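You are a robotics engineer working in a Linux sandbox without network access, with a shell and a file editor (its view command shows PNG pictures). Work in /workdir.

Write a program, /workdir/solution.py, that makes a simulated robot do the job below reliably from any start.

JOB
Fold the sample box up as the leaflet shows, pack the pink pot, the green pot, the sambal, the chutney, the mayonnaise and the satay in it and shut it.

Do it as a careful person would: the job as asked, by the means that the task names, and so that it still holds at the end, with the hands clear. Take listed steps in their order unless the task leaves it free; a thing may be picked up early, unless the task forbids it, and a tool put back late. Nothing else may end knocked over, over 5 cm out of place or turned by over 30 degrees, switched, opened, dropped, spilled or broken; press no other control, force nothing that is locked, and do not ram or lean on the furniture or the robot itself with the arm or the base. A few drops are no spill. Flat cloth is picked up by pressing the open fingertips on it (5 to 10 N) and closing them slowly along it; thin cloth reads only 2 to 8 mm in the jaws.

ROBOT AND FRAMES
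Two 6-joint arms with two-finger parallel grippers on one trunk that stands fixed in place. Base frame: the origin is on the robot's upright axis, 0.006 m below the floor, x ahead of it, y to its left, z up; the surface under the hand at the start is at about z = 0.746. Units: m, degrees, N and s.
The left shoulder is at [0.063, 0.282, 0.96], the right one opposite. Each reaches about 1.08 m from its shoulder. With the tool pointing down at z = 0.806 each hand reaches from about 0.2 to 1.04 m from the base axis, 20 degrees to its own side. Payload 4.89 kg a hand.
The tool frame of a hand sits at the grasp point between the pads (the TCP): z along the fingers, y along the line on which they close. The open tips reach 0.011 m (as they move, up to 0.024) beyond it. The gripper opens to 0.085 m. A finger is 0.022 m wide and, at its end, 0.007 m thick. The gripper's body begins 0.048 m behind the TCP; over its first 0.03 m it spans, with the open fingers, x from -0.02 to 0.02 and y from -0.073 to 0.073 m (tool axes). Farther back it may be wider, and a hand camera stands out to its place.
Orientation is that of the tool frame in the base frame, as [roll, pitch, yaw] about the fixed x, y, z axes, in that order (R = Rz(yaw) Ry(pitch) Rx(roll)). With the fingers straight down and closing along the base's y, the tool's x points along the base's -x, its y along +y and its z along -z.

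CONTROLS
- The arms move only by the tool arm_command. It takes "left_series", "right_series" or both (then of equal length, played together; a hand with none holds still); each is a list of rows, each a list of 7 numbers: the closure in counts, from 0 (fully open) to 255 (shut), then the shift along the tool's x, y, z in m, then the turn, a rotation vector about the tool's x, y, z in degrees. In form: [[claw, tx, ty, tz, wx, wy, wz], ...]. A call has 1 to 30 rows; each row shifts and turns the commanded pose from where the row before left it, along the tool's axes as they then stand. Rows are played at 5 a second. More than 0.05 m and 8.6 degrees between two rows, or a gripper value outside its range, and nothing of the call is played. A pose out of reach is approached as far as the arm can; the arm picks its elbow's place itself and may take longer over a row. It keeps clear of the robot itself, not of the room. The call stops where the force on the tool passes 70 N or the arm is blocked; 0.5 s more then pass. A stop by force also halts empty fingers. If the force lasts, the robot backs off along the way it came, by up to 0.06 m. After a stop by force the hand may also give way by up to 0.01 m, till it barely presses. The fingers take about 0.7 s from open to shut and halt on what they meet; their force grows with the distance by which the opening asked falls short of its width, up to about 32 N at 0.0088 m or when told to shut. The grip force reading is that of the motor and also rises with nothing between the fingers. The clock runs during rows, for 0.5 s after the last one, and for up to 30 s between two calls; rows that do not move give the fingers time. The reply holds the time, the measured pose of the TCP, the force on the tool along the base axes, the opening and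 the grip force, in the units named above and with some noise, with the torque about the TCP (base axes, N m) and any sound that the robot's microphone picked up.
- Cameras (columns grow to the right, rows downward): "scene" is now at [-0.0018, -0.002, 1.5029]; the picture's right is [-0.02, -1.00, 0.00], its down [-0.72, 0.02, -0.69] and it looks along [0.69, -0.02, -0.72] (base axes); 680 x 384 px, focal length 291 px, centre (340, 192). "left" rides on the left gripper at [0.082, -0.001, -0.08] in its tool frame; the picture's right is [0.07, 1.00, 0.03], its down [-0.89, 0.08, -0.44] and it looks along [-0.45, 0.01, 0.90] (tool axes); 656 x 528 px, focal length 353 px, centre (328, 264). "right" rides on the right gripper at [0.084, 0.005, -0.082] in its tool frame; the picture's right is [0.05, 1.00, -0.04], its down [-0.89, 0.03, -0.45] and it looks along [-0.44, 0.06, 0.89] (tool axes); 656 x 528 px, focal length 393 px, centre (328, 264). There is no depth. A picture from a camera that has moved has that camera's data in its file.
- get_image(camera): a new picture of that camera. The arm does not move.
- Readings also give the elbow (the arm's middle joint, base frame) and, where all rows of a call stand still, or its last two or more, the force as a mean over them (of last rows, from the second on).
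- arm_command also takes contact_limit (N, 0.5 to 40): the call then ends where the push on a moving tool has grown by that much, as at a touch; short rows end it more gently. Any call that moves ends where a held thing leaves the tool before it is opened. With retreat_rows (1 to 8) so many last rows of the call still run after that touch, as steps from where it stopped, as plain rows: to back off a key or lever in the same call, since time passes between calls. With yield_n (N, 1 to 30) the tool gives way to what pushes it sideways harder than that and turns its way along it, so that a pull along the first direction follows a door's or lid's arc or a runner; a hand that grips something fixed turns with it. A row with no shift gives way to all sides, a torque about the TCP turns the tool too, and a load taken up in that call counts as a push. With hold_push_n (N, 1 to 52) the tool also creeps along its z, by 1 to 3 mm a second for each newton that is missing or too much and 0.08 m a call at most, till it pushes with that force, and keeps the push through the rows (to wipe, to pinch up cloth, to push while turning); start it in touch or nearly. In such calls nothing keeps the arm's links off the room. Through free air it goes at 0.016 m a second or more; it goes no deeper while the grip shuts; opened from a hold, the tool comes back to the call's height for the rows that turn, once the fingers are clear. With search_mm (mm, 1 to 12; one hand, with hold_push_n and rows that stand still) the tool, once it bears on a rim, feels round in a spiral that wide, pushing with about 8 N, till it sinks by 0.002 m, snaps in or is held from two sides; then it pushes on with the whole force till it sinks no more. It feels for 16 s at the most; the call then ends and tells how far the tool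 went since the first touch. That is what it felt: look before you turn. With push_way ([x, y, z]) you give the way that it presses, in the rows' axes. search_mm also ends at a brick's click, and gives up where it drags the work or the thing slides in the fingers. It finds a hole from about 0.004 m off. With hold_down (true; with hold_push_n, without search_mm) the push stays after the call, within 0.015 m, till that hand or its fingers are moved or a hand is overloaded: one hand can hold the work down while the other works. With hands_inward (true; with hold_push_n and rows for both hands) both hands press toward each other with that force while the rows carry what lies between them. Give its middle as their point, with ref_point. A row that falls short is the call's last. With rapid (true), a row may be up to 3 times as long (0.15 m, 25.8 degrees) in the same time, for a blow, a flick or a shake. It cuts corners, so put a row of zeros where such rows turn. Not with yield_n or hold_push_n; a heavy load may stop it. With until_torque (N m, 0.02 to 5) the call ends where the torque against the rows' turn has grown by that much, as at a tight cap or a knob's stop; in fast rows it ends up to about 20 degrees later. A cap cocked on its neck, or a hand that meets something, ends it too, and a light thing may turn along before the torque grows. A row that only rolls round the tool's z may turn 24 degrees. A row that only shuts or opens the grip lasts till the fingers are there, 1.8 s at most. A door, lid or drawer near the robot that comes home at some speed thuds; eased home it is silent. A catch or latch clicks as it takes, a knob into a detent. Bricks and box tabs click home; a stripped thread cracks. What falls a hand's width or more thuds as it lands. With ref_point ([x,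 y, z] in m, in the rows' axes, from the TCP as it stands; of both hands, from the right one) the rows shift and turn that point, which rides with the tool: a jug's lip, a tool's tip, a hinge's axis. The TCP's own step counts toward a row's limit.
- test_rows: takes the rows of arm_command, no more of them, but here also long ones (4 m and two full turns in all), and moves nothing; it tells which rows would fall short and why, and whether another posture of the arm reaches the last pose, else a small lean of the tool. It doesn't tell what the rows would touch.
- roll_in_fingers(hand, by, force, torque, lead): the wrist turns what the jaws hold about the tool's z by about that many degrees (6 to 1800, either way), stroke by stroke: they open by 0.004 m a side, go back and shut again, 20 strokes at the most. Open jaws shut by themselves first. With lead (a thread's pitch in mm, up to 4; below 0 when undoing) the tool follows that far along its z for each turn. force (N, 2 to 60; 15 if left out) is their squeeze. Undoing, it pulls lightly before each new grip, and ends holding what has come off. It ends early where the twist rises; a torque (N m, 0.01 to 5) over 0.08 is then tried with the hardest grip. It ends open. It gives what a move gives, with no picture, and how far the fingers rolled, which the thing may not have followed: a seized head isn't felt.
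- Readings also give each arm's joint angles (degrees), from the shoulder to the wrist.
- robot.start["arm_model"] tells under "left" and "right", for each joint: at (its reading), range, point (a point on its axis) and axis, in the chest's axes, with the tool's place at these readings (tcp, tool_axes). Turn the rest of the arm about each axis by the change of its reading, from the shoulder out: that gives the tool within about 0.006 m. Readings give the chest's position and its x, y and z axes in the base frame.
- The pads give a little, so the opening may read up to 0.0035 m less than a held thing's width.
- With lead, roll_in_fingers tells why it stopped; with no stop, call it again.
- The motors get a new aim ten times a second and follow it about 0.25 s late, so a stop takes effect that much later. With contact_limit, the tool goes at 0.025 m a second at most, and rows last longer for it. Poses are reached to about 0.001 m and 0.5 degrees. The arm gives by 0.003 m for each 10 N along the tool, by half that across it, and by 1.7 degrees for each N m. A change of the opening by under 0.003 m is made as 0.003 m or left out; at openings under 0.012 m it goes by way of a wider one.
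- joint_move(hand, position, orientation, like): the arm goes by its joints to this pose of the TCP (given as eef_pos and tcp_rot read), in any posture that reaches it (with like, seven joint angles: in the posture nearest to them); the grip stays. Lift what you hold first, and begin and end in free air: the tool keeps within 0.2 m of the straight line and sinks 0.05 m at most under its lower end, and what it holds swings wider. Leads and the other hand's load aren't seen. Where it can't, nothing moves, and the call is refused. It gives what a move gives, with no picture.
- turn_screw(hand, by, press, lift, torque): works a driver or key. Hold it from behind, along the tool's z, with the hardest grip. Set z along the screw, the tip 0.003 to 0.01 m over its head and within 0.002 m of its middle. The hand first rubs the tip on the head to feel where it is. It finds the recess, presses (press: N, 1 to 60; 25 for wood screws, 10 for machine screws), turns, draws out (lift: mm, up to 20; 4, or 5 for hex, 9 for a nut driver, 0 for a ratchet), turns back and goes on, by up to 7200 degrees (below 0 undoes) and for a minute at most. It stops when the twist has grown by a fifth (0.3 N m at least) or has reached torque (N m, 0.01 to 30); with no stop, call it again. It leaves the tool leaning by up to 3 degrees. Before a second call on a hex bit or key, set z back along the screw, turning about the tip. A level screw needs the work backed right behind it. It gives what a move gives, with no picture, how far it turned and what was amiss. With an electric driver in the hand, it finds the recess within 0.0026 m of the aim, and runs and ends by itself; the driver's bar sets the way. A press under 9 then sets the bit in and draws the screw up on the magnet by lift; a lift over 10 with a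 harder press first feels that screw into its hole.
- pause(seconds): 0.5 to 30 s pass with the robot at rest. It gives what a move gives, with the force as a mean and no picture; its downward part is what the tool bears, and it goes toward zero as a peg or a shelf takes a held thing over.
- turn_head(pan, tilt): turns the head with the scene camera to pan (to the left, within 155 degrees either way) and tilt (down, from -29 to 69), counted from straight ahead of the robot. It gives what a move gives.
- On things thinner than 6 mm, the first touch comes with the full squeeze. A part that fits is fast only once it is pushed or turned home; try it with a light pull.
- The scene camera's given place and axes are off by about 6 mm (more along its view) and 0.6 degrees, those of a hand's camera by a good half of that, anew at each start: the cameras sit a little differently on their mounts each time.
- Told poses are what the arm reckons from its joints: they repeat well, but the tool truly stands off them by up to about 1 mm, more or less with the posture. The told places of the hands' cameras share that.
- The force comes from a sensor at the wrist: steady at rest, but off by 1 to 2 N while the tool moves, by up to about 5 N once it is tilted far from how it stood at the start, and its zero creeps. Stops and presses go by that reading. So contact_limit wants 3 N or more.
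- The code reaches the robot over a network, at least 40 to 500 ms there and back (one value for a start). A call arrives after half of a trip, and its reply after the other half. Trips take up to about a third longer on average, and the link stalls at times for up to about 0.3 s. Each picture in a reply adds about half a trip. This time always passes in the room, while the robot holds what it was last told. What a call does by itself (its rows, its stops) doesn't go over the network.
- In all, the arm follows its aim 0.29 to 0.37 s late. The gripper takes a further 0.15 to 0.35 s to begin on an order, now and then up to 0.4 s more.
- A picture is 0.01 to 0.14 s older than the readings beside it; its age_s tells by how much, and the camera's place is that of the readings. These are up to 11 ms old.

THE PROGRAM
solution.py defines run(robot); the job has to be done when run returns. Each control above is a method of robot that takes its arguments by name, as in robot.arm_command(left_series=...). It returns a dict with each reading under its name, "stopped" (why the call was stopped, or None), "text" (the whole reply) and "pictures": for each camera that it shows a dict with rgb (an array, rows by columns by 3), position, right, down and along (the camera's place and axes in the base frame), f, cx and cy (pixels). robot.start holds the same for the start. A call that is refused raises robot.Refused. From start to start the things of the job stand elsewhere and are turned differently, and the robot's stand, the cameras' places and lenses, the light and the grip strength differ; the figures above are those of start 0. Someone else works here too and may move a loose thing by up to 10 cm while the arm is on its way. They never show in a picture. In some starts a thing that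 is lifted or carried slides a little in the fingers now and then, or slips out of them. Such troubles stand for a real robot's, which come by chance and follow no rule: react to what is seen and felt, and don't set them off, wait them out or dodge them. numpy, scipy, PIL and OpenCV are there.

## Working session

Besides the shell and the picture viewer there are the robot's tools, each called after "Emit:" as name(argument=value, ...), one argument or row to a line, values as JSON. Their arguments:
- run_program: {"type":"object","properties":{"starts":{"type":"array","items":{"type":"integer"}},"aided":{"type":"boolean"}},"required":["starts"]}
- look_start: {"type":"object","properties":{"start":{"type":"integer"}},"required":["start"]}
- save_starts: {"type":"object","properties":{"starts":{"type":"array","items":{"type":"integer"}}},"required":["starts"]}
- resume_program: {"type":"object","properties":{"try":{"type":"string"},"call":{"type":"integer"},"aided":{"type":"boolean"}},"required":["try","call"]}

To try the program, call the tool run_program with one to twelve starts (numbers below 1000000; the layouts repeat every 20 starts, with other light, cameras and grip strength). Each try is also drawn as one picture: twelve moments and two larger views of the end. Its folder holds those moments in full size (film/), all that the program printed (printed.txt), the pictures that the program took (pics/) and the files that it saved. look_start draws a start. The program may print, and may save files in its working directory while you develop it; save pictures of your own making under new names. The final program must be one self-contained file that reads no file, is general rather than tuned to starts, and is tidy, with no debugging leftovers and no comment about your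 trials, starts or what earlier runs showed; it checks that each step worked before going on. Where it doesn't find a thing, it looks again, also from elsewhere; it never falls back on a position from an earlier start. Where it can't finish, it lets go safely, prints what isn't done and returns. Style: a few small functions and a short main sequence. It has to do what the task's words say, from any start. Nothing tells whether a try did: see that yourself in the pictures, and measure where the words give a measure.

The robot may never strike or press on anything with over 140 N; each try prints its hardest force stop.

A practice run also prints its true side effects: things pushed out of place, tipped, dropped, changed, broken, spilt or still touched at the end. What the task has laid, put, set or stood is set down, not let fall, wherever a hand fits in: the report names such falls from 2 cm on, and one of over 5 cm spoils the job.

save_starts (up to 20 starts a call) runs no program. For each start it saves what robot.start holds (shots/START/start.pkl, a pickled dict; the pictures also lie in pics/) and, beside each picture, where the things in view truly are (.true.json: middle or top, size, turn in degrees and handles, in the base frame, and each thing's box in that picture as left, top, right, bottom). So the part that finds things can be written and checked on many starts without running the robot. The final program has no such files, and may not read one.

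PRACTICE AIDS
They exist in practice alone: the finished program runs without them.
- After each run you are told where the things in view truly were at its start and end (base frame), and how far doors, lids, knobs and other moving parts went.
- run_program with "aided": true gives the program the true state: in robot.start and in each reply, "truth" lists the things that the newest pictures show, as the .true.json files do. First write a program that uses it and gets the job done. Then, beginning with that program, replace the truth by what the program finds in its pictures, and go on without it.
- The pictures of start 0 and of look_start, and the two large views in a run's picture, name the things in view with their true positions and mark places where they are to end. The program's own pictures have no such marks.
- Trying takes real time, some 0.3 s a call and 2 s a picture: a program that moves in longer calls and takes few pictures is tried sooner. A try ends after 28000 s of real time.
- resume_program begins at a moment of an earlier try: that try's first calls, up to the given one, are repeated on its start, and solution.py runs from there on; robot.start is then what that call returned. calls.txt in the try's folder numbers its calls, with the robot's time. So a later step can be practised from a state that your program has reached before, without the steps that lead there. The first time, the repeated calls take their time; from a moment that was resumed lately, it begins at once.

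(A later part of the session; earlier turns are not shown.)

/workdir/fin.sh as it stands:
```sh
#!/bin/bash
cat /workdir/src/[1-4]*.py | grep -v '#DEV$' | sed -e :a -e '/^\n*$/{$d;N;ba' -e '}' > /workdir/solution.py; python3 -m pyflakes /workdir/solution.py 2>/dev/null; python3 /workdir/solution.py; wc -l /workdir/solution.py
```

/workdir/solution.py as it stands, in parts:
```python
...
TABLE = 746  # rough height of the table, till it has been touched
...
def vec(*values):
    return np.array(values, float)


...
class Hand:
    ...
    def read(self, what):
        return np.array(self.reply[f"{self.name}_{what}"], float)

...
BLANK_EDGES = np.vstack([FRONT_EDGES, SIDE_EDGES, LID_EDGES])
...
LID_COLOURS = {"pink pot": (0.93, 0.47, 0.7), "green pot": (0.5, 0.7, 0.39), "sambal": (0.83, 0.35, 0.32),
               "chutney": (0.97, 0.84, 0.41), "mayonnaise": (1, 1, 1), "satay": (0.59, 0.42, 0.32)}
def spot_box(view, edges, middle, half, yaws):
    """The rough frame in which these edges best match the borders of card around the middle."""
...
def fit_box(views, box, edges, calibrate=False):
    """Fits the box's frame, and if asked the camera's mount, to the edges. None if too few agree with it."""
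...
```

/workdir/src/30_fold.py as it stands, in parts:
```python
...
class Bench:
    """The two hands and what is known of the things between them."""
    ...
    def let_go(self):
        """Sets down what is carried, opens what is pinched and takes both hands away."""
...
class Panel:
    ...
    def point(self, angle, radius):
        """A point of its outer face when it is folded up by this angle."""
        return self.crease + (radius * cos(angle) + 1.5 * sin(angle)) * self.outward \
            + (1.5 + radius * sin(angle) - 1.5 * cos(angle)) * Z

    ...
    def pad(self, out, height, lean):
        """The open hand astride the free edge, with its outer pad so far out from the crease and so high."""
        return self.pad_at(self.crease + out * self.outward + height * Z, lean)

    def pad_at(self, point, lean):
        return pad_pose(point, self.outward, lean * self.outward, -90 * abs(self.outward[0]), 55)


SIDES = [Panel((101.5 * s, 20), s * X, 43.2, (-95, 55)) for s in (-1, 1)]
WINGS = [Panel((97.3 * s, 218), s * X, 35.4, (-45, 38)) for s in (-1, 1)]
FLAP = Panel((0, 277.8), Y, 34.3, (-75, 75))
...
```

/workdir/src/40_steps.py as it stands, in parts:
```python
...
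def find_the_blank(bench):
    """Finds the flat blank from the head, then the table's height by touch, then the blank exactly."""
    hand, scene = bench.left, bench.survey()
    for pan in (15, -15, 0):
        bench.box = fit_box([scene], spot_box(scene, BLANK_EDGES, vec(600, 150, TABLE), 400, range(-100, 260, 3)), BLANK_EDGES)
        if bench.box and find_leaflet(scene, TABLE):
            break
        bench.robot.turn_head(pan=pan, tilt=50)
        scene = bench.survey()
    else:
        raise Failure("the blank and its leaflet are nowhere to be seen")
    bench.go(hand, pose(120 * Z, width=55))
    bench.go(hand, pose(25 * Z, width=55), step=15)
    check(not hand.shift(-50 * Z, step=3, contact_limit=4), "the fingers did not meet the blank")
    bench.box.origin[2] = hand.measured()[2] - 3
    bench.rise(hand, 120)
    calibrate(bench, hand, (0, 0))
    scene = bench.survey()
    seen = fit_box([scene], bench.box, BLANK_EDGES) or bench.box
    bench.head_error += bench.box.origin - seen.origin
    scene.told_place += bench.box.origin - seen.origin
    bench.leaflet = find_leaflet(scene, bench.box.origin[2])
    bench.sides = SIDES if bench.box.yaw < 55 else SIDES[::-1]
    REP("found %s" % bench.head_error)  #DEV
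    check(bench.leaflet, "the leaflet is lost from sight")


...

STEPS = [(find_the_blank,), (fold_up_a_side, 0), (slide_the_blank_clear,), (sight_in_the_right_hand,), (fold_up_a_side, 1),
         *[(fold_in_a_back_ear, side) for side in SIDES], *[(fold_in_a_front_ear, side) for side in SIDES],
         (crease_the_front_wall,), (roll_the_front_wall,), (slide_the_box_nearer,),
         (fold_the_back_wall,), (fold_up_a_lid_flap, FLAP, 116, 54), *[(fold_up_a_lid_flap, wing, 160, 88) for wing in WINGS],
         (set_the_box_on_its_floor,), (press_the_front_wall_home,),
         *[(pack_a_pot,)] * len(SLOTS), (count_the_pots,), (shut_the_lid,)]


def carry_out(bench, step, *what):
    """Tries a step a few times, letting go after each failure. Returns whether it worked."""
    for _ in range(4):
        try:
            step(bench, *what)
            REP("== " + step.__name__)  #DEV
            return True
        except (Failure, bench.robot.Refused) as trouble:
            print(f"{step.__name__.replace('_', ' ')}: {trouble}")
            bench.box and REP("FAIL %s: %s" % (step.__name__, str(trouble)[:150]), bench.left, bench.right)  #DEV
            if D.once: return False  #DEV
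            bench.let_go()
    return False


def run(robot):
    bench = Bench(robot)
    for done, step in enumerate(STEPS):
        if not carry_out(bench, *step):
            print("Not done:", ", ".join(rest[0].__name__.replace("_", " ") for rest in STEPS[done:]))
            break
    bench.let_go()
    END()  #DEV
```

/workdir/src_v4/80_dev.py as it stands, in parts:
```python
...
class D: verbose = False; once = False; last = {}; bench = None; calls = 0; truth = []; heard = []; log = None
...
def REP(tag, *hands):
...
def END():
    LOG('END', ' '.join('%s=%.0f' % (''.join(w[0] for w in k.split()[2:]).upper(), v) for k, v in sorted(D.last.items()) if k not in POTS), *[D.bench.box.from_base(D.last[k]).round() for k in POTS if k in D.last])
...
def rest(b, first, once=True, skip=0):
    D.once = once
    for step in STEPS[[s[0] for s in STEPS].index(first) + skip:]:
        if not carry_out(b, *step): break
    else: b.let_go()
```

```bash
cd /workdir && cat src/30_fold.py
```

```text
# ---------------------------------------------------------------- the two hands at the box

class Bench:
    """The two hands and what is known of the things between them."""

    def __init__(self, robot):
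        self.robot, self.left, self.right = robot, Hand(robot, "left"), Hand(robot, "right")
        self.left.other, self.right.other = self.right, self.left
        self.box = self.leaflet = self.sides = None
        self.edges, self.headroom, self.head_error = BLANK_EDGES, 110, np.zeros(3)
        self.filled, self.pot_widths = np.zeros(len(SLOTS), bool), []

    def go(self, hand, *poses, **options):
        """Moves through poses given in the box frame."""
        hand.must(*map(self.box.place, poses), **options)

    def rise(self, hand, height):
        climb = (self.box.origin[2] if self.box else TABLE) + height - hand.aim[2]
        if climb > 1:
            hand.shift(climb * Z, step=20)

    def come_down(self, hand, p):
        """Goes to a pose in the box frame from straight above it, without bearing on anything."""
        self.rise(hand, self.headroom)
        self.go(hand, *[vec(*p[:2], max(z, p[2]), *p[3:]) for z in (self.headroom, 70, 70)])
        self.go(hand, p, step=5, contact_limit=12)

    def park(self, *hands):
        """Takes hands, the upper one first, out of the other's way and the head's view."""
        for hand in sorted(hands, key=lambda hand: -hand.aim[2]):
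            self.rise(hand, self.headroom + 40)
            home = pose((430, hand.shoulder[1], 1050))
            if not np.allclose(hand.aim, home, atol=5):
                hand.move(home)

    def survey(self):
        """The view from the head, set right by where the hand's camera found the blank."""
        self.park(self.left, self.right)
        view = View(self.robot.get_image(camera="scene")["pictures"]["scene"])
        view.told_place += self.head_error
        return view

    def follow(self, hand, y, distance=370, lean=None):
        """Looks where the box lies now, at this part of its length."""
        lean = lean or ((8, 0) if hand is self.left else (0, -12))
        self.rise(hand, self.headroom)
        for farther in (0, 70, 0, 140):
            self.go(hand, gaze((0, y, 0), distance + farther, lean))
            view, last = hand.look(), self.box
            box = fit_box([view], last, self.edges)
            if not box or np.linalg.norm(box.origin - last.origin) > 12:
                rough = spot_box(view, self.edges, last.origin, 140, last.yaw + np.arange(-44, 45, 2))
                box = fit_box([view], rough, self.edges)
            self.box = box or last
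            if box and np.linalg.norm(box.origin - last.origin) < 25:
                return view
        raise Failure("the box is lost from sight")

    def watch(self):
        """Looks at the folded box with the left hand, from where it is not in the right one's way."""
        return self.follow(self.left, 0, 480, (0, 32))

    def is_at(self, hand, p):
        off = hand.measured() - self.box.place(p)
        return np.hypot(*off[:2]) < 8 and off[2] < 20

    def press(self, hand, p):
        """Presses down with 38 N and eases off the sideways push that the arm's give adds."""
        self.come_down(hand, p + pose(22 * Z))
        self.go(hand, p, step=4)
        for _ in range(2):
            hand.shift(np.clip(0.4 * (hand.read("wrist_force") - 38 * Z), -8, 8), step=3)
        REP("hold", hand)  #DEV

    def hold(self, hand, p, y):
        """Presses the box to the table with one hand, then looks at it with the other."""
        if not self.is_at(hand, p):
            self.park(hand.other)
            self.press(hand, p)
            self.follow(hand.other, y)
            check(self.is_at(hand, p), "the box moved under the hand")

    def let_go(self):
        """Sets down what is carried, opens what is pinched and takes both hands away."""
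        for hand in (self.left, self.right):
            if hand.loaded:
                hand.shift(-70 * Z, step=4, contact_limit=4)
            hand.loaded = False
            if hand.width() > hand.aim[6] + 1.5:
                hand.grip(min(85, hand.width() + 14))
        self.park(self.left, self.right)


def pressing(y, lean, x=0):
    """Shut fingers that press on flat card, with the camera on their low side."""
    return pose((x, y, -8), lean, np.degrees(np.arctan2(-lean[1], -lean[0])))


ON_THE_FLOOR = pressing(50, 28 * Y)


def make_room(frame, outline, leaflet, pots, gap):
    """Shifts a frame away from the leaflet and to the left of the pots till the outline clears them."""
    middle, half = (outline.max(0) + outline.min(0)) / 2, np.ptp(outline, axis=0) / 2 + POT_RADIUS + gap
    while True:
        if leaflet.from_base(frame.to_base(outline))[:, 0].max() > -10 - gap:
            frame.origin -= turn(leaflet.yaw * Z) @ (3 * X)
        elif (abs(frame.from_base(pots) - middle) < half)[:, :2].all(1).any():
            frame.origin += 3 * Y
        else:
            return frame


def slide_box(bench, hand, grip, outline):
    """Pinches a wall and slides the box by it to where both hands reach all round it."""
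    pots = pots_on_table(bench, bench.survey())
    bench.follow(hand, 60)
    bench.come_down(hand, grip)
    check(hand.grip(0, 7) > 1.5, "the fingers missed the wall")
    start, outline = bench.box, outline[:, :3]
    goal = make_room(Frame((575, 110, start.origin[2]), 4), outline, bench.leaflet, pots, 50)
    frames = [make_room(Frame(start.origin + s * (goal.origin - start.origin), start.yaw + s * (goal.yaw - start.yaw)),
                        outline, bench.leaflet, pots, 15) for s in np.linspace(0, 1, 13)]
    hand.move(*[frame.place(vec(*grip[:6], 0)) for frame in frames], step=6)
    bench.box = min(frames, key=lambda frame: np.linalg.norm((frame.place(grip) - hand.aim)[:6]))
    REP("carried %s" % goal.origin, hand)  #DEV
    hand.grip(50)
    bench.follow(hand, 60)
    check(np.linalg.norm(bench.box.origin - goal.origin) < 15 and abs(bench.box.yaw - goal.yaw) < 4,
          "the box did not follow the hand")


# ---------------------------------------------------------------- folding

class Panel:
    """A panel that lies flat at first: a point of its crease, the way to its free edge, how far that is
    and how far it runs to both sides."""

    def __init__(self, crease, outward, length, span):
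        self.crease, self.outward, self.length, self.span = vec(*crease, 0), outward, length, span

    def point(self, angle, radius):
        """A point of its outer face when it is folded up by this angle."""
        return self.crease + (radius * cos(angle) + 1.5 * sin(angle)) * self.outward \
            + (1.5 + radius * sin(angle) - 1.5 * cos(angle)) * Z

    def edge(self, angle):
        """The points of its free edge with their outward normal."""
        along = abs(np.cross(Z, self.outward))
        return np.array([[*self.point(angle, self.length) + s * along, *self.outward] for s in range(*self.span, 3)])

    def pad(self, out, height, lean):
        """The open hand astride the free edge, with its outer pad so far out from the crease and so high."""
        return self.pad_at(self.crease + out * self.outward + height * Z, lean)

    def pad_at(self, point, lean):
        return pad_pose(point, self.outward, lean * self.outward, -90 * abs(self.outward[0]), 55)


SIDES = [Panel((101.5 * s, 20), s * X, 43.2, (-95, 55)) for s in (-1, 1)]
WINGS = [Panel((97.3 * s, 218), s * X, 35.4, (-45, 38)) for s in (-1, 1)]
FLAP = Panel((0, 277.8), Y, 34.3, (-75, 75))
FRONT = Panel((0, -81.5), -Y, 91.8, (-36, 36))
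ROLL = Panel((0, -115), -Y, 58.3, (-36, 36))
TRAY = Panel((0, 81.5), -Y, 164.5, (-80, 80))


def prise(bench, hand, panel, force):
    """Lifts a flat panel by the friction of a pad on its cut edge, so far that it stays off the table."""
    edge, push, low = panel.length, 8, -1
    bench.come_down(hand, panel.pad(edge + 6, 8, 7))
    in_the_air = hand.read("wrist_force")
    for _ in range(2):  # till the pad bears lightly on the table
        bench.go(hand, *[panel.pad(edge + 6, low, 7)] * 3, step=3)
        REP(" table %.1f %.1f" % (low, (hand.read("wrist_force") - in_the_air)[2]))  #DEV
        low += np.clip(((hand.read("wrist_force") - in_the_air)[2] - 3.5) / 3, -1.2, 1.2)
    bench.go(hand, panel.pad(edge + 6, low, 7), panel.pad(edge - push, low, 7), step=3)
    push += np.clip((force - hand.read("wrist_force") @ turn(bench.box.yaw * Z) @ panel.outward) / 1.5, 0, 6)
    bench.go(hand, panel.pad(edge - push, low, 7), step=3)
    REP(" pushed %.1f" % low, hand)  #DEV
    arc = [panel.pad(edge * cos(a) - push - a / 20, edge * sin(a) + low, 7 + a / 4) for a in range(4, 53, 4)]
    bench.go(hand, *arc, step=4)
    REP(" lifted", hand)  #DEV
    bench.go(hand, panel.pad(edge + 6, 0.7 * edge, 20), panel.pad(edge + 6, 2, 20), step=8)


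def overfold(bench, hand, panel, over):
    """Goes under a raised panel and pushes it over to this angle, from which it springs back."""
    edge, radius = panel.length, panel.length - 10
    under = [panel.pad(edge - 4, 2, 20), panel.pad(0.8 * edge, 0.29 * edge, 20), panel.pad_at(panel.point(35, radius), 20)]
    arc = [panel.pad_at(panel.point(a, radius), np.clip(42 - 0.4 * a, 8, 20)) for a in np.linspace(50, over, 9)]
    bench.go(hand, *under, *arc, step=5)
    hand.wait(8)
    REP(" over %d" % over, hand)  #DEV
    bench.go(hand, *arc[::-1], step=7)


def fold_up(bench, panel, over, least):
    """Folds a panel with the left hand, harder each time, till it rests at the least angle; returns its angle."""
    for force in (15, 18, 21):
        prise(bench, bench.left, panel, force)
        overfold(bench, bench.left, panel, over)
        view = bench.follow(bench.left, np.clip(panel.crease[1] - 25, 50, 240))
        angle = panel_angle(view, bench.box, panel)
        REP("seen at %d" % angle)  #DEV
        if angle >= least:
            return angle
        if angle > 45:
            over = min(over + (least + 4 - angle) / 0.6, 175)
    raise Failure("the card does not stay up")


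def fold_ear(bench, hand, panel, end, over):
    """Sweeps an ear of a standing side inward with the shut fingers, so far that it stays there."""
    def behind(angle):
        along = cos(angle) * end * Y - sin(angle) * panel.outward
        back = sin(angle) * end * Y + cos(angle) * panel.outward
        point = 105 * panel.outward + vec(0, 78 * end, 20) + 35 * along + (1.5 + abs(back) @ (12, 11, 0)) * back
        return pose(point, 8 * end * Y, -90 * end)

    bench.come_down(hand, behind(-18))
    bench.go(hand, *map(behind, np.linspace(0, over, 11)), step=8)
    hand.wait(4)
    bench.go(hand, *map(behind, np.linspace(over, 55, 6)), step=12)
    view = bench.follow(hand, 10 + 50 * end)
    REP("ear seen at %d" % ear_angle(view, bench.box, panel, end))  #DEV
    check(ear_angle(view, bench.box, panel, end) > 62, "the ear does not stay folded in")


def square_the_sides(bench):
    """Pulls the sides upright, which slides their ears into the front wall."""
    for panel in SIDES:
        astride = pose(106 * panel.outward + (0, 25, 18), 25 * Y, -90, 45)
        upright = pose(101 * panel.outward + (0, 25, 18), 25 * Y - 2 * panel.outward, -90)
        bench.come_down(bench.left, astride)
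        bench.go(bench.left, *[upright] * 10)
        REP("ratchet", bench.left)  #DEV
        bench.go(bench.left, *[astride] * 4)


def pinch_front_wall(bench):
    """Draws the inner wall down with one pad. Rocking the pinch frees its tabs from the floor, then sinks them."""
    def rock(lean, height, rows):
        hand.move(*[bench.box.place(pose((0, -79 - max(0, lean / 6), height), lean * Y))] * rows, step=4)
        REP("rock %d" % lean, hand)  #DEV
        return hand.width()

    hand = bench.right
    astride = [(outer, -50, 49) for outer in (-65, -85, -105, -125)] + [(outer, -51, 32) for outer in (-125, -105, -86)]
    for outer, inner, z in astride + [(-85, -54, 18), (-84, -57, 14), (-84, -64, 16), (-83, -68, 21), (-83, -73, 23)]:
        hand.move(*[bench.box.place(pose((0, (outer + inner) / 2, z), width=inner - outer))] * 3, step=4)
    for lean in (0, -6) * 6:
        thickness = rock(lean, 23, 15)
        if thickness < 9.9:
            break
    for lean in (0, 4, 8, 12):
        rock(lean, 16, 6)
    hand.grip(56)
    check(4 < thickness < 12, "the front wall is not rolled over the ears")


def seat_front_wall(bench, x=0):
    above = pose((x, -77, 56))
    bench.come_down(bench.right, above)
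    bench.go(bench.right, *[pose((x, -76, 30))] * 8, step=3)
    REP("seat", bench.right)  #DEV
    bench.go(bench.right, above, step=6)


def tray_is_tipped(bench):
    bench.go(bench.right, gaze((0, 0, 0), 440, (0, -12)))
    angle = panel_angle(bench.right.look(), bench.box, TRAY)
    REP("tray seen at %d" % angle)  #DEV
    return angle > 28


def lid_point(wall, lid, along, out=1.5):
    """A point so far along the lid and out from it, with the back wall and the lid folded by these angles."""
    angle = wall + lid
    return vec(0, 81.5 + 43 * cos(wall) + along * cos(angle) + out * sin(angle),
               1.5 + 43 * sin(wall) + along * sin(angle) - out * cos(angle))


def behind_lid(wall, lid, along=105):
    """The shut fingers against the lid's outside: with their tips, or with their flank under its edge."""
    p = pose(lid_point(wall, lid, along), 30 * Y, -90)
    if wall + lid < 60:
        p[:3] = lid_point(wall, lid, 154.5) + (154.5 - along) * tool_axes(p)[:, 2]
    return p + pose(11 * tool_axes(p)[:, 0])


def on_front_wall(lean, height=-7):
    """The shut fingers on the front wall's top, with their flank just past its inside."""
    return pose((0, -83 + 4 * cos(lean), 46 + 4 * sin(lean) + height), -lean * Y, 90)


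# ---------------------------------------------------------------- packing

# The pots' places, the one with most room for a leaning hand first, and points on the outside of the open hand.
SLOTS = np.array([(x, y, 3 + POT_HEIGHT) for x, y in ((60, 34), (0, 34), (60, -32), (-60, 34), (0, -32), (-60, -32))])
OPEN_HAND = np.array([(i * x, j * y, -up) for i in (-1, 0, 1) for j in (-1, 1) for x, y, up in
                      ((11, 40, 0), (11, 47, 18), (11, 47, 33), (15, 58, 55), (20, 68, 80), (35, 45, 120))])


def pots_on_table(bench, view):
    return find_pots(view, vec(700, -50, bench.box.origin[2]), 450)


def pots_in_box(bench, view):
    pots = find_pots(view, bench.box.origin + 3 * Z, 110)
    return pots[(abs(bench.box.from_base(pots)[:, :2]) < (90, 70)).all(1)]


def round_pot(top, lean, spin, width):
    """The fingers on both sides of a pot's lid. They lean toward the camera, which lets the arm reach farther."""
    p = pose(top - 2 * Z, -lean * vec(cos(spin), sin(spin)), spin, width)
    return p + pose(14 * tool_axes(p)[:, 2])


def best_grasp(bench, pot, others):
    """The lean and spin within reach that keep the open hand clearest of other pots, the box and the leaflet."""
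    leaflet = bench.leaflet.to_base([(0.57 * z, y, z) for z in range(0, 150, 10) for y in range(-210, 211, 10)])
    walls = np.vstack([leaflet, bench.box.to_base(RIM_EDGES[:, :3])])

    def merit(grasp):
        p = round_pot(pot, *grasp, 66)
        hand, wrist = p[:3] + OPEN_HAND @ tool_axes(p).T, p[:3] - 235 * tool_axes(p)[:, 2]
        room = min(cdist(hand, walls).min(), cdist(hand, others).min(initial=99) - POT_RADIUS, 18)
        stretch = max(0, np.linalg.norm((wrist - bench.right.shoulder)[:2]) - 900)
        return room - stretch - 0.3 * grasp[0] - 0.02 * abs(grasp[1] - 45)

    return max(((lean, spin) for lean in range(0, 36, 7) for spin in range(-45, 135, 15)), key=merit)


def loose(bench, pots):
    """Those of the pots that are not yet set in their places."""
    return pots[cdist(bench.box.from_base(pots), SLOTS[bench.filled]).min(1, initial=99) > 25]


def pot_due(bench, view, pots, last_seen=(0, 0, 0)):
    """Shares the names that are left among the loose pots, by colour; returns the pot that is next, or None."""
    pots, due = loose(bench, pots), list(LID_COLOURS.values())[bench.filled.sum():]
    if not len(pots):
        return None
    unlike = cdist(tint(due), tint(lid_colours(view, pots)), "sqeuclidean")
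    unlike[0] -= np.linalg.norm(pots - last_seen, axis=1) < POT_RADIUS
    names, seen = linear_sum_assignment(unlike)
    return pots[seen[0]] if names[0] == 0 else None


def find_next_pot(bench):
    """Looks in the box, where it may have fallen, then from the head, then with the hand all over the table."""
    view = bench.watch()
    pot = pot_due(bench, view, pots_in_box(bench, view))
    if pot is None:
        view = bench.survey()
        pot = pot_due(bench, view, pots_on_table(bench, view))
    for x, y in ((500, -100), (800, -100), (800, -330), (500, -330), (450, 120), (760, 120)):
        if pot is None:
            bench.right.move(gaze((x, y, bench.box.origin[2]), 380, (0, -10)))
            view = bench.right.look()
            pot = pot_due(bench, view, pots_on_table(bench, view))
    check(pot is not None, "the pot is nowhere to be seen")
    return pot


def pick_up(bench, pot):
    """Closes in till the pot is seen between the fingers, or twice at one place, and grips it. Returns the lean."""
    hand = bench.right
    for attempt in range(4):
        bench.rise(hand, 110)
        hand.move(gaze(pot, 290, (-12, -8), 30))
        view = hand.look()
        pots = find_pots(view, pot - POT_HEIGHT * Z, 160)
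        last, pot = pot, pot_due(bench, view, pots, pot)
        check(pot is not None, "the pot is gone from its place")
        grasp = best_grasp(bench, pot, pots[(pots != pot).any(1)])
        hand.move(round_pot(pot + 100 * Z, *grasp, 66))
        hand.must(round_pot(pot + 45 * Z, *grasp, 66))
        near = find_pots(hand.look(), pot - POT_HEIGHT * Z, 12, least=0.68)
        REP("hover %s %s %s" % (grasp, pot, near - pot), hand)  #DEV
        if len(near) or (attempt and np.linalg.norm(pot - last) < 6):
            pot = near[0] if len(near) else pot
            hand.must(round_pot(pot + 25 * Z, *grasp, 66), round_pot(pot, *grasp, 66), step=5, contact_limit=6)
            close_lightly(bench, hand)
            return grasp[0]
    raise Failure("the pot is not under the hand")


def close_lightly(bench, hand):
    """Closes on a pot till it is just felt. Each step starts from wider, since the jaws make no small ones."""
    width = max(bench.pot_widths, default=51) + 2.5
    for _ in range(32):
        hand.move(*[vec(*hand.aim[:6], opening) for opening in [width + 4] * 4 + [width] * 5])
        squeeze = hand.read("grip_force")
        if 1.5 < squeeze < 8:
            REP(" grip %d %.1f" % (width, squeeze), hand)  #DEV
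            hand.loaded = True
            bench.pot_widths.append(width)
            return
        width += 0.3 if squeeze >= 8 else -0.5
    raise Failure("the fingers missed the pot")


def set_in_box(bench, lean):
    """Carries the pot low over the others, lifts it just over the box's wall and lowers it to the floor."""
    hand, slot = bench.right, np.flatnonzero(~bench.filled)[0 if lean else -1]
    bench.watch()
    place = round_pot(SLOTS[slot], lean, 45, hand.aim[6])
    above = bench.box.place(place + pose(52 * Z))
    path = np.linspace(hand.aim, above, 12)
    from_rim = cdist(bench.box.from_base(path[:, :3])[:, :2], RIM_EDGES[:, :2]).min(1)
    path[:, 2] = above[2] - np.clip(from_rim - 60, 0, 12)
    hand.must(path[0], step=10)
    hand.must(*path[1:], step=18)
    hand.move(bench.box.place(place - pose(3 * Z)), step=4, contact_limit=4)
    REP("down", hand)  #DEV
    check(hand.loaded and above[2] - hand.aim[2] > 40, "the pot did not get down to the box's floor")
    hand.loaded = False
    hand.grip(hand.width() + 9)
    bench.park(hand)
    pots = bench.box.from_base(pots_in_box(bench, bench.watch()))
    check(cdist(pots, SLOTS[[slot]]).min(initial=99) < 15, "the pot does not stand in its place")
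    bench.filled[slot] = True
```

```bash
cd /workdir && cat ed.py && cp -r src src_v5 && python3 - <<'E'
import re
def sub(f,a,b):
    s=open(f).read(); assert s.count(a)==1,(f,a,s.count(a)); open(f,'w').write(s.replace(a,b))
sub('src/30_fold.py','''    under = [panel.pad(edge - 4, 2, 20), panel.pad(0.8 * edge, 0.29 * edge, 20), panel.pad_at(panel.point(35, radius), 20)]
''','''    under = [panel.pad(edge - 4, 2, 20), panel.pad(0.8 * edge, 0.29 * edge, 20),
             panel.pad_at(panel.point(35, radius), 20)]
''')
sub('src/40_steps.py','''        bench.box = fit_box([scene], spot_box(scene, BLANK_EDGES, vec(600, 150, TABLE), 400, range(-100, 260, 3)), BLANK_EDGES)
''','''        rough = spot_box(scene, BLANK_EDGES, vec(600, 150, TABLE), 400, range(-100, 260, 3))
        bench.box = fit_box([scene], rough, BLANK_EDGES)
''')
s=open('src/40_steps.py').read()
i=s.index('STEPS = [')
s=s[:i]+'''STEPS = [
    ("find the blank", find_the_blank),
    ("fold up the first side", fold_up_a_side, 0),
    ("slide the blank clear", slide_the_blank_clear),
    ("sight in the right hand", sight_in_the_right_hand),
    ("fold up the second side", fold_up_a_side, 1),
    *[("fold in the back ears", fold_in_a_back_ear, side) for side in SIDES],
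    *[("fold in the front ears", fold_in_a_front_ear, side) for side in SIDES],
    ("crease the front wall", crease_the_front_wall),
    ("roll the front wall", roll_the_front_wall),
    ("slide the box nearer", slide_the_box_nearer),
    ("fold the back wall", fold_the_back_wall),
    ("fold the lid's front flap", fold_up_a_lid_flap, FLAP, 116, 54),
    *[("fold the lid's wings", fold_up_a_lid_flap, wing, 160, 88) for wing in WINGS],
    ("set the box on its floor", set_the_box_on_its_floor),
    ("press the front wall home", press_the_front_wall_home),
    *[(f"pack the {name}", pack_a_pot) for name in LID_COLOURS],
    ("count the pots", count_the_pots),
    ("shut the lid", shut_the_lid),
]


def carry_out(bench, name, step, *what):
    """Tries a step a few times, letting go after each failure. Returns whether it worked."""
    for _ in range(4):
        try:
            step(bench, *what)
            REP("== " + step.__name__)  #DEV
            return True
        except (Failure, bench.robot.Refused) as trouble:
            print(f"Trying to {name}: {trouble}")
            bench.box and REP("FAIL %s: %s" % (step.__name__, str(trouble)[:150]), bench.left, bench.right)  #DEV
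            if D.once: return False  #DEV
            bench.let_go()
    return False


def run(robot):
    bench = Bench(robot)
    for done, step in enumerate(STEPS):
        if not carry_out(bench, *step):
            print("Not done:", ", ".join(dict.fromkeys(name for name, *_ in STEPS[done:])))
            break
    else:
        print("The box is folded, packed and shut.")
    bench.let_go()
    END()  #DEV

'''
open('src/40_steps.py','w').write(s)
sub('src/80_dev.py','[s[0] for s in STEPS]','[s[1] for s in STEPS]')
E
./fin.sh; awk 'length>120' solution.py; grep -n 'DEV\|LOG\|REP(' solution.py
```

```text
import glob
def ed(old,new):
    hit=[f for f in glob.glob('/workdir/src/*.py') if old in open(f).read()]
    assert len(hit)==1 and open(hit[0]).read().count(old)==1,(hit,old)
    s=open(hit[0]).read(); open(hit[0],'w').write(s.replace(old,new))

def between(a,b,new):
    for f in glob.glob('/workdir/src/*.py'):
        s=open(f).read()
        if a in s:
            i=s.index(a); j=s.index(b,i); open(f,'w').write(s[:i]+new+s[j:]); return
    raise Exception(a)
1040 /workdir/solution.py
```

Emit:
run_program(
  starts=[200,201,202,203,204,205],
)

```text
start 200: the program ran to its end; ended at 1194 s after 497 calls; force stops 0; side effects: none; picture: runs/078_start200/film.png
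truly, at the start (base frame, m): sample box middle [0.673, 0.187, 0.748], turned 16.0 degrees; pink pot middle [0.946, -0.086, 0.761], turned -31.0 degrees; sample box inside top [0.673, 0.188, 0.749], turned 16.0 degrees; green pot middle [0.73, -0.007, 0.761], turned 15.0 degrees; sambal middle [0.797, -0.04, 0.761], turned -141.0 degrees; chutney middle [0.545, -0.164, 0.761], turned 158.0 degrees; mayonnaise middle [0.706, -0.141, 0.761], turned -55.0 degrees; satay middle [0.542, -0.036, 0.761], turned 75.0 degrees; top rail middle [0.732, -0.256, 0.753], turned 6.0 degrees; top rail middle [0.765, -0.194, 0.753], turned 9.0 degrees; sample box left side middle [0.555, 0.152, 0.748], turned to 0.0 degrees (shut 90.0, open 0.0); sample box left back ear middle [0.527, 0.251, 0.748], turned to 0.0 degrees (shut 90.0, open 0.0); rack frame middle [0.745, -0.443, 0.774], turned -84.0 degrees; sample box left front ear middle [0.585, 0.051, 0.748], turned to -0.0 degrees (shut 90.0, open 0.0); sample box back wall middle [0.644, 0.286, 0.748], turned to -0.0 degrees (shut 90.0, open 0.0); sample box left lid wing middle [0.507, 0.351, 0.748], turned to 0.0 degrees (shut 90.0, open 0.0)
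truly, at the end (base frame, m): sample box inside top [0.575, 0.143, 0.749], turned 4.0 degrees; sample box back wall middle [0.569, 0.224, 0.77], turned to 87.2 degrees (shut 90.0, open 0.0); sample box left lid wing middle [0.478, 0.139, 0.771], turned to 92.5 degrees (shut 90.0, open 0.0); sample box left side middle [0.473, 0.134, 0.77], turned to 89.6 degrees (shut 90.0, open 0.0); sample box lid middle [0.574, 0.149, 0.788], turned to 95.2 degrees (shut 90.0, open 0.0); rack frame middle [0.745, -0.443, 0.774], turned -84.0 degrees
truly, parts that move: sample box left side turns from 90 (shut) to 0 (open) degrees: 0 at the start, 0 to 139.2 on the way, 89.6 at the end; sample box left back ear turns from 90 (shut) to 0 (open) degrees: 0 at the start, -10 to 152.1 on the way, 89.3 at the end; sample box left front ear turns from 90 (shut) to 0 (open) degrees: -0 at the start, -10 to 135.3 on the way, 89.5 at the end; sample box back wall turns from 90 (shut) to 0 (open) degrees: -0 at the start, -0.1 to 90.6 on the way, 87.2 at the end; sample box left lid wing turns from 90 (shut) to 0 (open) degrees: 0 at the start, 0 to 156.1 on the way, 92.5 at the end; sample box lid flap turns from 90 (shut) to 0 (open) degrees: 0 at the start, 0 to 106.6 on the way, 84.3 at the end; sample box lid turns from 90 (shut) to 0 (open) degrees: 0 at the start, -0.3 to 95.3 on the way, 95.2 at the end; sample box right lid wing turns from 90 (shut) to 0 (open) degrees: 0 at the start, 0 to 155.3 on the way, 91.9 at the end
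The box is folded, packed and shut.

start 201: the program ran to its end; ended at 1222 s after 494 calls; force stops 0; side effects: none; picture: runs/078_start201/film.png
truly, at the start (base frame, m): sample box middle [0.548, 0.304, 0.749], turned 32.0 degrees; pink pot middle [0.768, -0.059, 0.763], turned -50.0 degrees; sample box inside top [0.547, 0.306, 0.75], turned 32.0 degrees; green pot middle [0.606, 0.078, 0.763], turned -143.0 degrees; sambal middle [0.614, -0.043, 0.763], turned -32.0 degrees; chutney middle [0.896, -0.051, 0.763], turned 132.0 degrees; mayonnaise middle [0.696, 0.078, 0.763], turned -81.0 degrees; satay middle [0.46, 0.068, 0.763], turned -149.0 degrees; top rail middle [0.653, -0.208, 0.753], turned -4.0 degrees; sample box right back ear middle [0.599, 0.456, 0.749], turned to 0.0 degrees (shut 90.0, open 0.0); top rail middle [0.699, -0.139, 0.753], turned -2.0 degrees; sample box right side middle [0.653, 0.369, 0.749], turned to 0.0 degrees (shut 90.0, open 0.0); sample box back wall middle [0.494, 0.392, 0.749], turned to -0.0 degrees (shut 90.0, open 0.0); sample box right lid wing middle [0.537, 0.538, 0.749], turned to 0.0 degrees (shut 90.0, open 0.0); sample box lid middle [0.442, 0.476, 0.749], turned to 0.0 degrees (shut 90.0, open 0.0); rack frame middle [0.663, -0.398, 0.775], turned -91.0 degrees
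truly, at the end (base frame, m): sample box inside top [0.575, 0.24, 0.75], turned 4.0 degrees; sample box back wall middle [0.569, 0.321, 0.77], turned to 88.5 degrees (shut 90.0, open 0.0); sample box left lid wing middle [0.479, 0.235, 0.772], turned to 93.3 degrees (shut 90.0, open 0.0); sample box left side middle [0.474, 0.231, 0.77], turned to 89.5 degrees (shut 90.0, open 0.0); sample box lid middle [0.575, 0.245, 0.788], turned to 93.9 degrees (shut 90.0, open 0.0); rack frame middle [0.663, -0.398, 0.775], turned -91.0 degrees; sample box wall top middle [0.581, 0.16, 0.792], turned to 91.9 degrees (shut 90.0, open 0.0); sample box lid flap middle [0.581, 0.168, 0.768], turned to 85.9 degrees (shut 90.0, open 0.0); sample box inner wall middle [0.581, 0.164, 0.77], turned to 87.1 degrees (shut 90.0, open 0.0); sample box right side middle [0.677, 0.246, 0.77], turned to 89.5 degrees (shut 90.0, open 0.0); sample box front wall middle [0.582, 0.157, 0.77], turned to 89.3 degrees (shut 90.0, open 0.0); top rail middle [0.653, -0.208, 0.753], turned -4.0 degrees
truly, parts that move: sample box right back ear turns from 90 (shut) to 0 (open) degrees: 0 at the start, -9.2 to 154.1 on the way, 89.4 at the end; sample box right side turns from 90 (shut) to 0 (open) degrees: 0 at the start, 0 to 138.8 on the way, 89.5 at the end; sample box back wall turns from 90 (shut) to 0 (open) degrees: -0 at the start, -0.1 to 91.2 on the way, 88.5 at the end; sample box right lid wing turns from 90 (shut) to 0 (open) degrees: 0 at the start, 0 to 155.5 on the way, 92.4 at the end; sample box lid turns from 90 (shut) to 0 (open) degrees: 0 at the start, -0.2 to 93.9 on the way, 93.9 at the end; sample box left lid wing turns from 90 (shut) to 0 (open) degrees: 0 at the start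, 0 to 156.9 on the way, 93.3 at the end; sample box left back ear turns from 90 (shut) to 0 (open) degrees: 0 at the start, -14.3 to 153.6 on the way, 89.4 at the end; sample box lid flap turns from 90 (shut) to 0 (open) degrees: 0 at the start, 0 to 106.5 on the way, 85.9 at the end
The box is folded, packed and shut.

start 202: the program ran to its end; ended at 1317 s after 512 calls; force stops 0; side effects: none; picture: runs/078_start202/film.png
truly, at the start (base frame, m): sample box middle [0.681, 0.31, 0.739], turned 27.0 degrees; pink pot middle [0.518, 0.046, 0.753], turned -111.0 degrees; sample box inside top [0.68, 0.312, 0.74], turned 27.0 degrees; green pot middle [0.801, -0.045, 0.753], turned -139.0 degrees; sambal middle [0.676, -0.072, 0.753], turned -158.0 degrees; chutney middle [0.905, -0.015, 0.753], turned 4.0 degrees; mayonnaise middle [0.561, -0.082, 0.753], turned -81.0 degrees; satay middle [0.704, 0.046, 0.753], turned 36.0 degrees; sample box left back ear middle [0.524, 0.345, 0.739], turned to 0.0 degrees (shut 90.0, open 0.0); sample box back wall middle [0.633, 0.402, 0.739], turned to -0.0 degrees (shut 90.0, open 0.0); top rail middle [0.7, -0.147, 0.743], turned 1.0 degrees; sample box left lid wing middle [0.486, 0.44, 0.739], turned to 0.0 degrees (shut 90.0, open 0.0); sample box lid middle [0.589, 0.489, 0.739], turned to 0.0 degrees (shut 90.0, open 0.0); top rail middle [0.701, -0.198, 0.743], turned 0.0 degrees; sample box left side middle [0.571, 0.254, 0.739], turned to 0.0 degrees (shut 90.0, open 0.0); sample box lid flap middle [0.546, 0.572, 0.739], turned to 0.0 degrees (shut 90.0, open 0.0)
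truly, at the end (base frame, m): sample box inside top [0.574, 0.219, 0.74], turned 4.0 degrees; sample box left back ear middle [0.492, 0.29, 0.76], turned to 89.7 degrees (shut 90.0, open 0.0); sample box back wall middle [0.568, 0.299, 0.76], turned to 90.2 degrees (shut 90.0, open 0.0); sample box left lid wing middle [0.479, 0.213, 0.762], turned to 96.1 degrees (shut 90.0, open 0.0); sample box left side middle [0.473, 0.21, 0.76], turned to 89.4 degrees (shut 90.0, open 0.0); sample box lid middle [0.574, 0.222, 0.778], turned to 92.2 degrees (shut 90.0, open 0.0); rack frame middle [0.67, -0.39, 0.765], turned -93.0 degrees; sample box wall top middle [0.58, 0.139, 0.782], turned to 90.7 degrees (shut 90.0, open 0.0); sample box right side middle [0.676, 0.225, 0.76], turned to 89.4 degrees (shut 90.0, open 0.0); sample box lid flap middle [0.58, 0.146, 0.758], turned to 87.9 degrees (shut 90.0, open 0.0); sample box inner wall middle [0.58, 0.143, 0.761], turned to 88.5 degrees (shut 90.0, open 0.0); sample box front wall middle [0.581, 0.136, 0.76], turned to 89.3 degrees (shut 90.0, open 0.0)
truly, parts that move: sample box left back ear turns from 90 (shut) to 0 (open) degrees: 0 at the start, -13.4 to 154 on the way, 89.7 at the end; sample box back wall turns from 90 (shut) to 0 (open) degrees: -0 at the start, -0.1 to 90.6 on the way, 90.2 at the end; sample box left lid wing turns from 90 (shut) to 0 (open) degrees: 0 at the start, 0 to 161.4 on the way, 96.1 at the end; sample box lid turns from 90 (shut) to 0 (open) degrees: 0 at the start, -0.1 to 92.2 on the way, 92.2 at the end; sample box left side turns from 90 (shut) to 0 (open) degrees: 0 at the start, 0 to 140.8 on the way, 89.4 at the end; sample box lid flap turns from 90 (shut) to 0 (open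) degrees: 0 at the start, 0 to 109.3 on the way, 87.9 at the end; sample box left front ear turns from 90 (shut) to 0 (open) degrees: -0 at the start, -13.4 to 139.5 on the way, 89.5 at the end; sample box right lid wing turns from 90 (shut) to 0 (open) degrees: 0 at the start, 0 to 158.8 on the way, 94.5 at the end
The box is folded, packed and shut.

start 203: the program ran to its end; ended at 1177 s after 497 calls; force stops 0; side effects: none; picture: runs/078_start203/film.png
truly, at the start (base frame, m): sample box middle [0.676, 0.171, 0.749], turned 0.0 degrees; pink pot middle [0.977, -0.02, 0.763], turned 19.0 degrees; sample box inside top [0.675, 0.173, 0.75], turned 0.0 degrees; green pot middle [0.78, -0.132, 0.763], turned -2.0 degrees; sambal middle [0.629, -0.135, 0.763], turned 170.0 degrees; chutney middle [0.583, -0.085, 0.763], turned 143.0 degrees; mayonnaise middle [0.849, -0.045, 0.763], turned 54.0 degrees; satay middle [0.88, -0.142, 0.763], turned 133.0 degrees; sample box back wall middle [0.675, 0.274, 0.749], turned to -0.0 degrees (shut 90.0, open 0.0); sample box right back ear middle [0.798, 0.274, 0.749], turned to 0.0 degrees (shut 90.0, open 0.0); sample box right side middle [0.799, 0.172, 0.749], turned to 0.0 degrees (shut 90.0, open 0.0); sample box left back ear middle [0.552, 0.273, 0.749], turned to 0.0 degrees (shut 90.0, open 0.0); top rail middle [0.817, -0.232, 0.753], turned 1.0 degrees; sample box lid middle [0.674, 0.372, 0.749], turned to 0.0 degrees (shut 90.0, open 0.0); sample box left side middle [0.552, 0.17, 0.749], turned to 0.0 degrees (shut 90.0, open 0.0); top rail middle [0.837, -0.294, 0.753], turned 9.0 degrees
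truly, at the end (base frame, m): sample box inside top [0.574, 0.109, 0.75], turned 4.0 degrees; sample box back wall middle [0.568, 0.189, 0.771], turned to 87.2 degrees (shut 90.0, open 0.0); sample box left lid wing middle [0.478, 0.105, 0.772], turned to 93.9 degrees (shut 90.0, open 0.0); sample box lid middle [0.574, 0.114, 0.789], turned to 95.2 degrees (shut 90.0, open 0.0); sample box left side middle [0.473, 0.099, 0.771], turned to 89.7 degrees (shut 90.0, open 0.0)
truly, parts that move: sample box back wall turns from 90 (shut) to 0 (open) degrees: -0 at the start, -0.1 to 91.4 on the way, 87.2 at the end; sample box right back ear turns from 90 (shut) to 0 (open) degrees: 0 at the start, -7 to 156.1 on the way, 89.3 at the end; sample box right side turns from 90 (shut) to 0 (open) degrees: 0 at the start, 0 to 137.7 on the way, 89.2 at the end; sample box left back ear turns from 90 (shut) to 0 (open) degrees: 0 at the start, -13.3 to 154.3 on the way, 89.3 at the end; sample box lid turns from 90 (shut) to 0 (open) degrees: 0 at the start, -0.3 to 95.2 on the way, 95.2 at the end; sample box left side turns from 90 (shut) to 0 (open) degrees: 0 at the start, 0 to 140.7 on the way, 89.7 at the end; sample box left lid wing turns from 90 (shut) to 0 (open) degrees: 0 at the start, 0 to 157.9 on the way, 93.9 at the end; sample box inner wall turns from 90 (shut) to 0 (open) degrees: 0 at the start, 0 to 109.6 on the way, 85.3 at the end
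The box is folded, packed and shut.

start 204: the program ran to its end; ended at 1326 s after 492 calls; force stops 0; side effects: none; picture: runs/078_start204/film.png
truly, at the start (base frame, m): sample box middle [0.602, 0.163, 0.751], turned 19.0 degrees; pink pot middle [0.63, -0.042, 0.765], turned 127.0 degrees; sample box inside top [0.601, 0.164, 0.753], turned 19.0 degrees; green pot middle [0.729, -0.132, 0.765], turned 140.0 degrees; sambal middle [0.62, -0.158, 0.765], turned 112.0 degrees; chutney middle [0.753, -0.066, 0.765], turned -78.0 degrees; mayonnaise middle [0.447, -0.023, 0.765], turned 29.0 degrees; satay middle [0.821, -0.192, 0.765], turned -104.0 degrees; sample box right back ear middle [0.684, 0.3, 0.751], turned to 0.0 degrees (shut 90.0, open 0.0); sample box back wall middle [0.568, 0.26, 0.751], turned to -0.0 degrees (shut 90.0, open 0.0); sample box right lid wing middle [0.642, 0.393, 0.751], turned to 0.0 degrees (shut 90.0, open 0.0); sample box lid middle [0.536, 0.353, 0.751], turned to 0.0 degrees (shut 90.0, open 0.0); top rail middle [0.647, -0.295, 0.756], turned -6.0 degrees; top rail middle [0.633, -0.227, 0.756], turned -8.0 degrees; sample box right side middle [0.718, 0.203, 0.751], turned to 0.0 degrees (shut 90.0, open 0.0); sample box lid flap middle [0.505, 0.441, 0.751], turned to 0.0 degrees (shut 90.0, open 0.0)
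truly, at the end (base frame, m): sample box inside top [0.574, 0.145, 0.753], turned 4.0 degrees; rack frame middle [0.576, -0.486, 0.778], turned -87.0 degrees; sample box back wall middle [0.569, 0.225, 0.773], turned to 88.7 degrees (shut 90.0, open 0.0); top rail middle [0.647, -0.295, 0.756], turned -6.0 degrees; sample box left lid wing middle [0.478, 0.14, 0.775], turned to 92.2 degrees (shut 90.0, open 0.0); sample box left side middle [0.473, 0.136, 0.773], turned to 89.4 degrees (shut 90.0, open 0.0); sample box lid middle [0.574, 0.149, 0.791], turned to 93.7 degrees (shut 90.0, open 0.0); top rail middle [0.633, -0.227, 0.756], turned -8.0 degrees
truly, parts that move: sample box right back ear turns from 90 (shut) to 0 (open) degrees: 0 at the start, -9.4 to 153.2 on the way, 89.4 at the end; sample box back wall turns from 90 (shut) to 0 (open) degrees: -0 at the start, -0.1 to 90.8 on the way, 88.7 at the end; sample box right lid wing turns from 90 (shut) to 0 (open) degrees: 0 at the start, 0 to 155.5 on the way, 92.5 at the end; sample box lid turns from 90 (shut) to 0 (open) degrees: 0 at the start, -0.4 to 93.7 on the way, 93.7 at the end; sample box right side turns from 90 (shut) to 0 (open) degrees: 0 at the start, 0 to 138.8 on the way, 89.2 at the end; sample box lid flap turns from 90 (shut) to 0 (open) degrees: 0 at the start, 0 to 107.4 on the way, 86.2 at the end; sample box left lid wing turns from 90 (shut) to 0 (open) degrees: 0 at the start, 0 to 155 on the way, 92.2 at the end; sample box left back ear turns from 90 (shut) to 0 (open) degrees: 0 at the start, -13.5 to 153.3 on the way, 89.4 at the end
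The box is folded, packed and shut.

start 205: the program ran to its end; ended at 1010 s after 366 calls; force stops 0; side effects: none; picture: runs/078_start205/film.png
truly, at the start (base frame, m): sample box middle [0.565, 0.196, 0.745], turned 73.0 degrees; pink pot middle [0.684, -0.029, 0.758], turned -136.0 degrees; sample box inside top [0.563, 0.197, 0.746], turned 73.0 degrees; green pot middle [0.703, -0.128, 0.758], turned -59.0 degrees; sambal middle [0.578, -0.103, 0.758], turned -49.0 degrees; chutney middle [0.445, -0.111, 0.758], turned 6.0 degrees; mayonnaise middle [0.521, -0.045, 0.758], turned 61.0 degrees; satay middle [0.44, -0.199, 0.758], turned -51.0 degrees; top rail middle [0.679, -0.248, 0.749], turned -4.0 degrees; top rail middle [0.638, -0.302, 0.749], turned 0.0 degrees; sample box back wall middle [0.466, 0.226, 0.745], turned to -0.0 degrees (shut 90.0, open 0.0); sample box left side middle [0.528, 0.078, 0.745], turned to 0.0 degrees (shut 90.0, open 0.0); peg cap middle [0.775, -0.353, 0.751], turned 104.0 degrees; sample box left back ear middle [0.43, 0.109, 0.745], turned to 0.0 degrees (shut 90.0, open 0.0); sample box front wall middle [0.663, 0.166, 0.745], turned to -0.0 degrees (shut 90.0, open 0.0); sample box right side middle [0.601, 0.314, 0.745], turned to 0.0 degrees (shut 90.0, open 0.0)
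truly, at the end (base frame, m): sample box middle [0.565, 0.232, 0.745], turned 5.0 degrees; pink pot middle [0.684, -0.029, 0.758], turned -136.0 degrees; sample box inside top [0.564, 0.233, 0.746], turned 5.0 degrees; green pot middle [0.703, -0.128, 0.758], turned -59.0 degrees; sambal middle [0.578, -0.103, 0.758], turned -49.0 degrees; chutney middle [0.445, -0.111, 0.758], turned 6.0 degrees; mayonnaise middle [0.521, -0.045, 0.758], turned 61.0 degrees; satay middle [0.44, -0.199, 0.758], turned -51.0 degrees; sample box left back ear middle [0.475, 0.301, 0.771], turned to 92.1 degrees (shut 90.0, open 0.0); sample box left lid wing middle [0.434, 0.425, 0.745], turned to 0.0 degrees (shut 90.0, open 0.0); sample box lid middle [0.547, 0.432, 0.745], turned to -0.0 degrees (shut 90.0, open 0.0); sample box lid flap middle [0.539, 0.525, 0.745], turned to 0.0 degrees (shut 90.0, open 0.0); sample box back wall middle [0.555, 0.335, 0.745], turned to 0.0 degrees (shut 90.0, open 0.0); sample box left side middle [0.458, 0.222, 0.766], turned to 76.3 degrees (shut 90.0, open 0.0); rack frame middle [0.62, -0.486, 0.771], turned -89.0 degrees; sample box right back ear middle [0.639, 0.317, 0.77], turned to 88.6 degrees (shut 90.0, open 0.0)
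truly, parts that move: sample box back wall turns from 90 (shut) to 0 (open) degrees: -0 at the start, -0.2 to -0 on the way, 0 at the end; sample box left side turns from 90 (shut) to 0 (open) degrees: 0 at the start, 0 to 139.5 on the way, 76.3 at the end; sample box left back ear turns from 90 (shut) to 0 (open) degrees: 0 at the start, -10.8 to 157.2 on the way, 92.1 at the end; sample box front wall turns from 90 (shut) to 0 (open) degrees: -0 at the start, -0 to 100.2 on the way, 57.2 at the end; sample box right side turns from 90 (shut) to 0 (open) degrees: 0 at the start, 0 to 139.9 on the way, 79.8 at the end; sample box right lid wing turns from 90 (shut) to 0 (open) degrees: 0 at the start, 0 to 0 on the way, 0 at the end; sample box right back ear turns from 90 (shut) to 0 (open) degrees: 0 at the start, -11.5 to 152.3 on the way, 88.6 at the end; sample box lid turns from 90 (shut) to 0 (open) degrees: 0 at the start, 0 to 0 on the way, -0 at the end
Trying to roll the front wall: the front wall is not rolled over the ears
Trying to roll the front wall: the front wall is not rolled over the ears
Trying to roll the front wall: the front wall is not rolled over the ears
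Trying to roll the front wall: the front wall is not rolled over the ears
Not done: roll the front wall, slide the box nearer, fold the back wall, fold the lid's front flap, fold the lid's wings, set the box on its floor, press the front wall home, pack the pink pot, pack the green pot, pack the sambal, pack the chutney, pack the mayonnaise, pack the satay, count the pots, shut the lid
```

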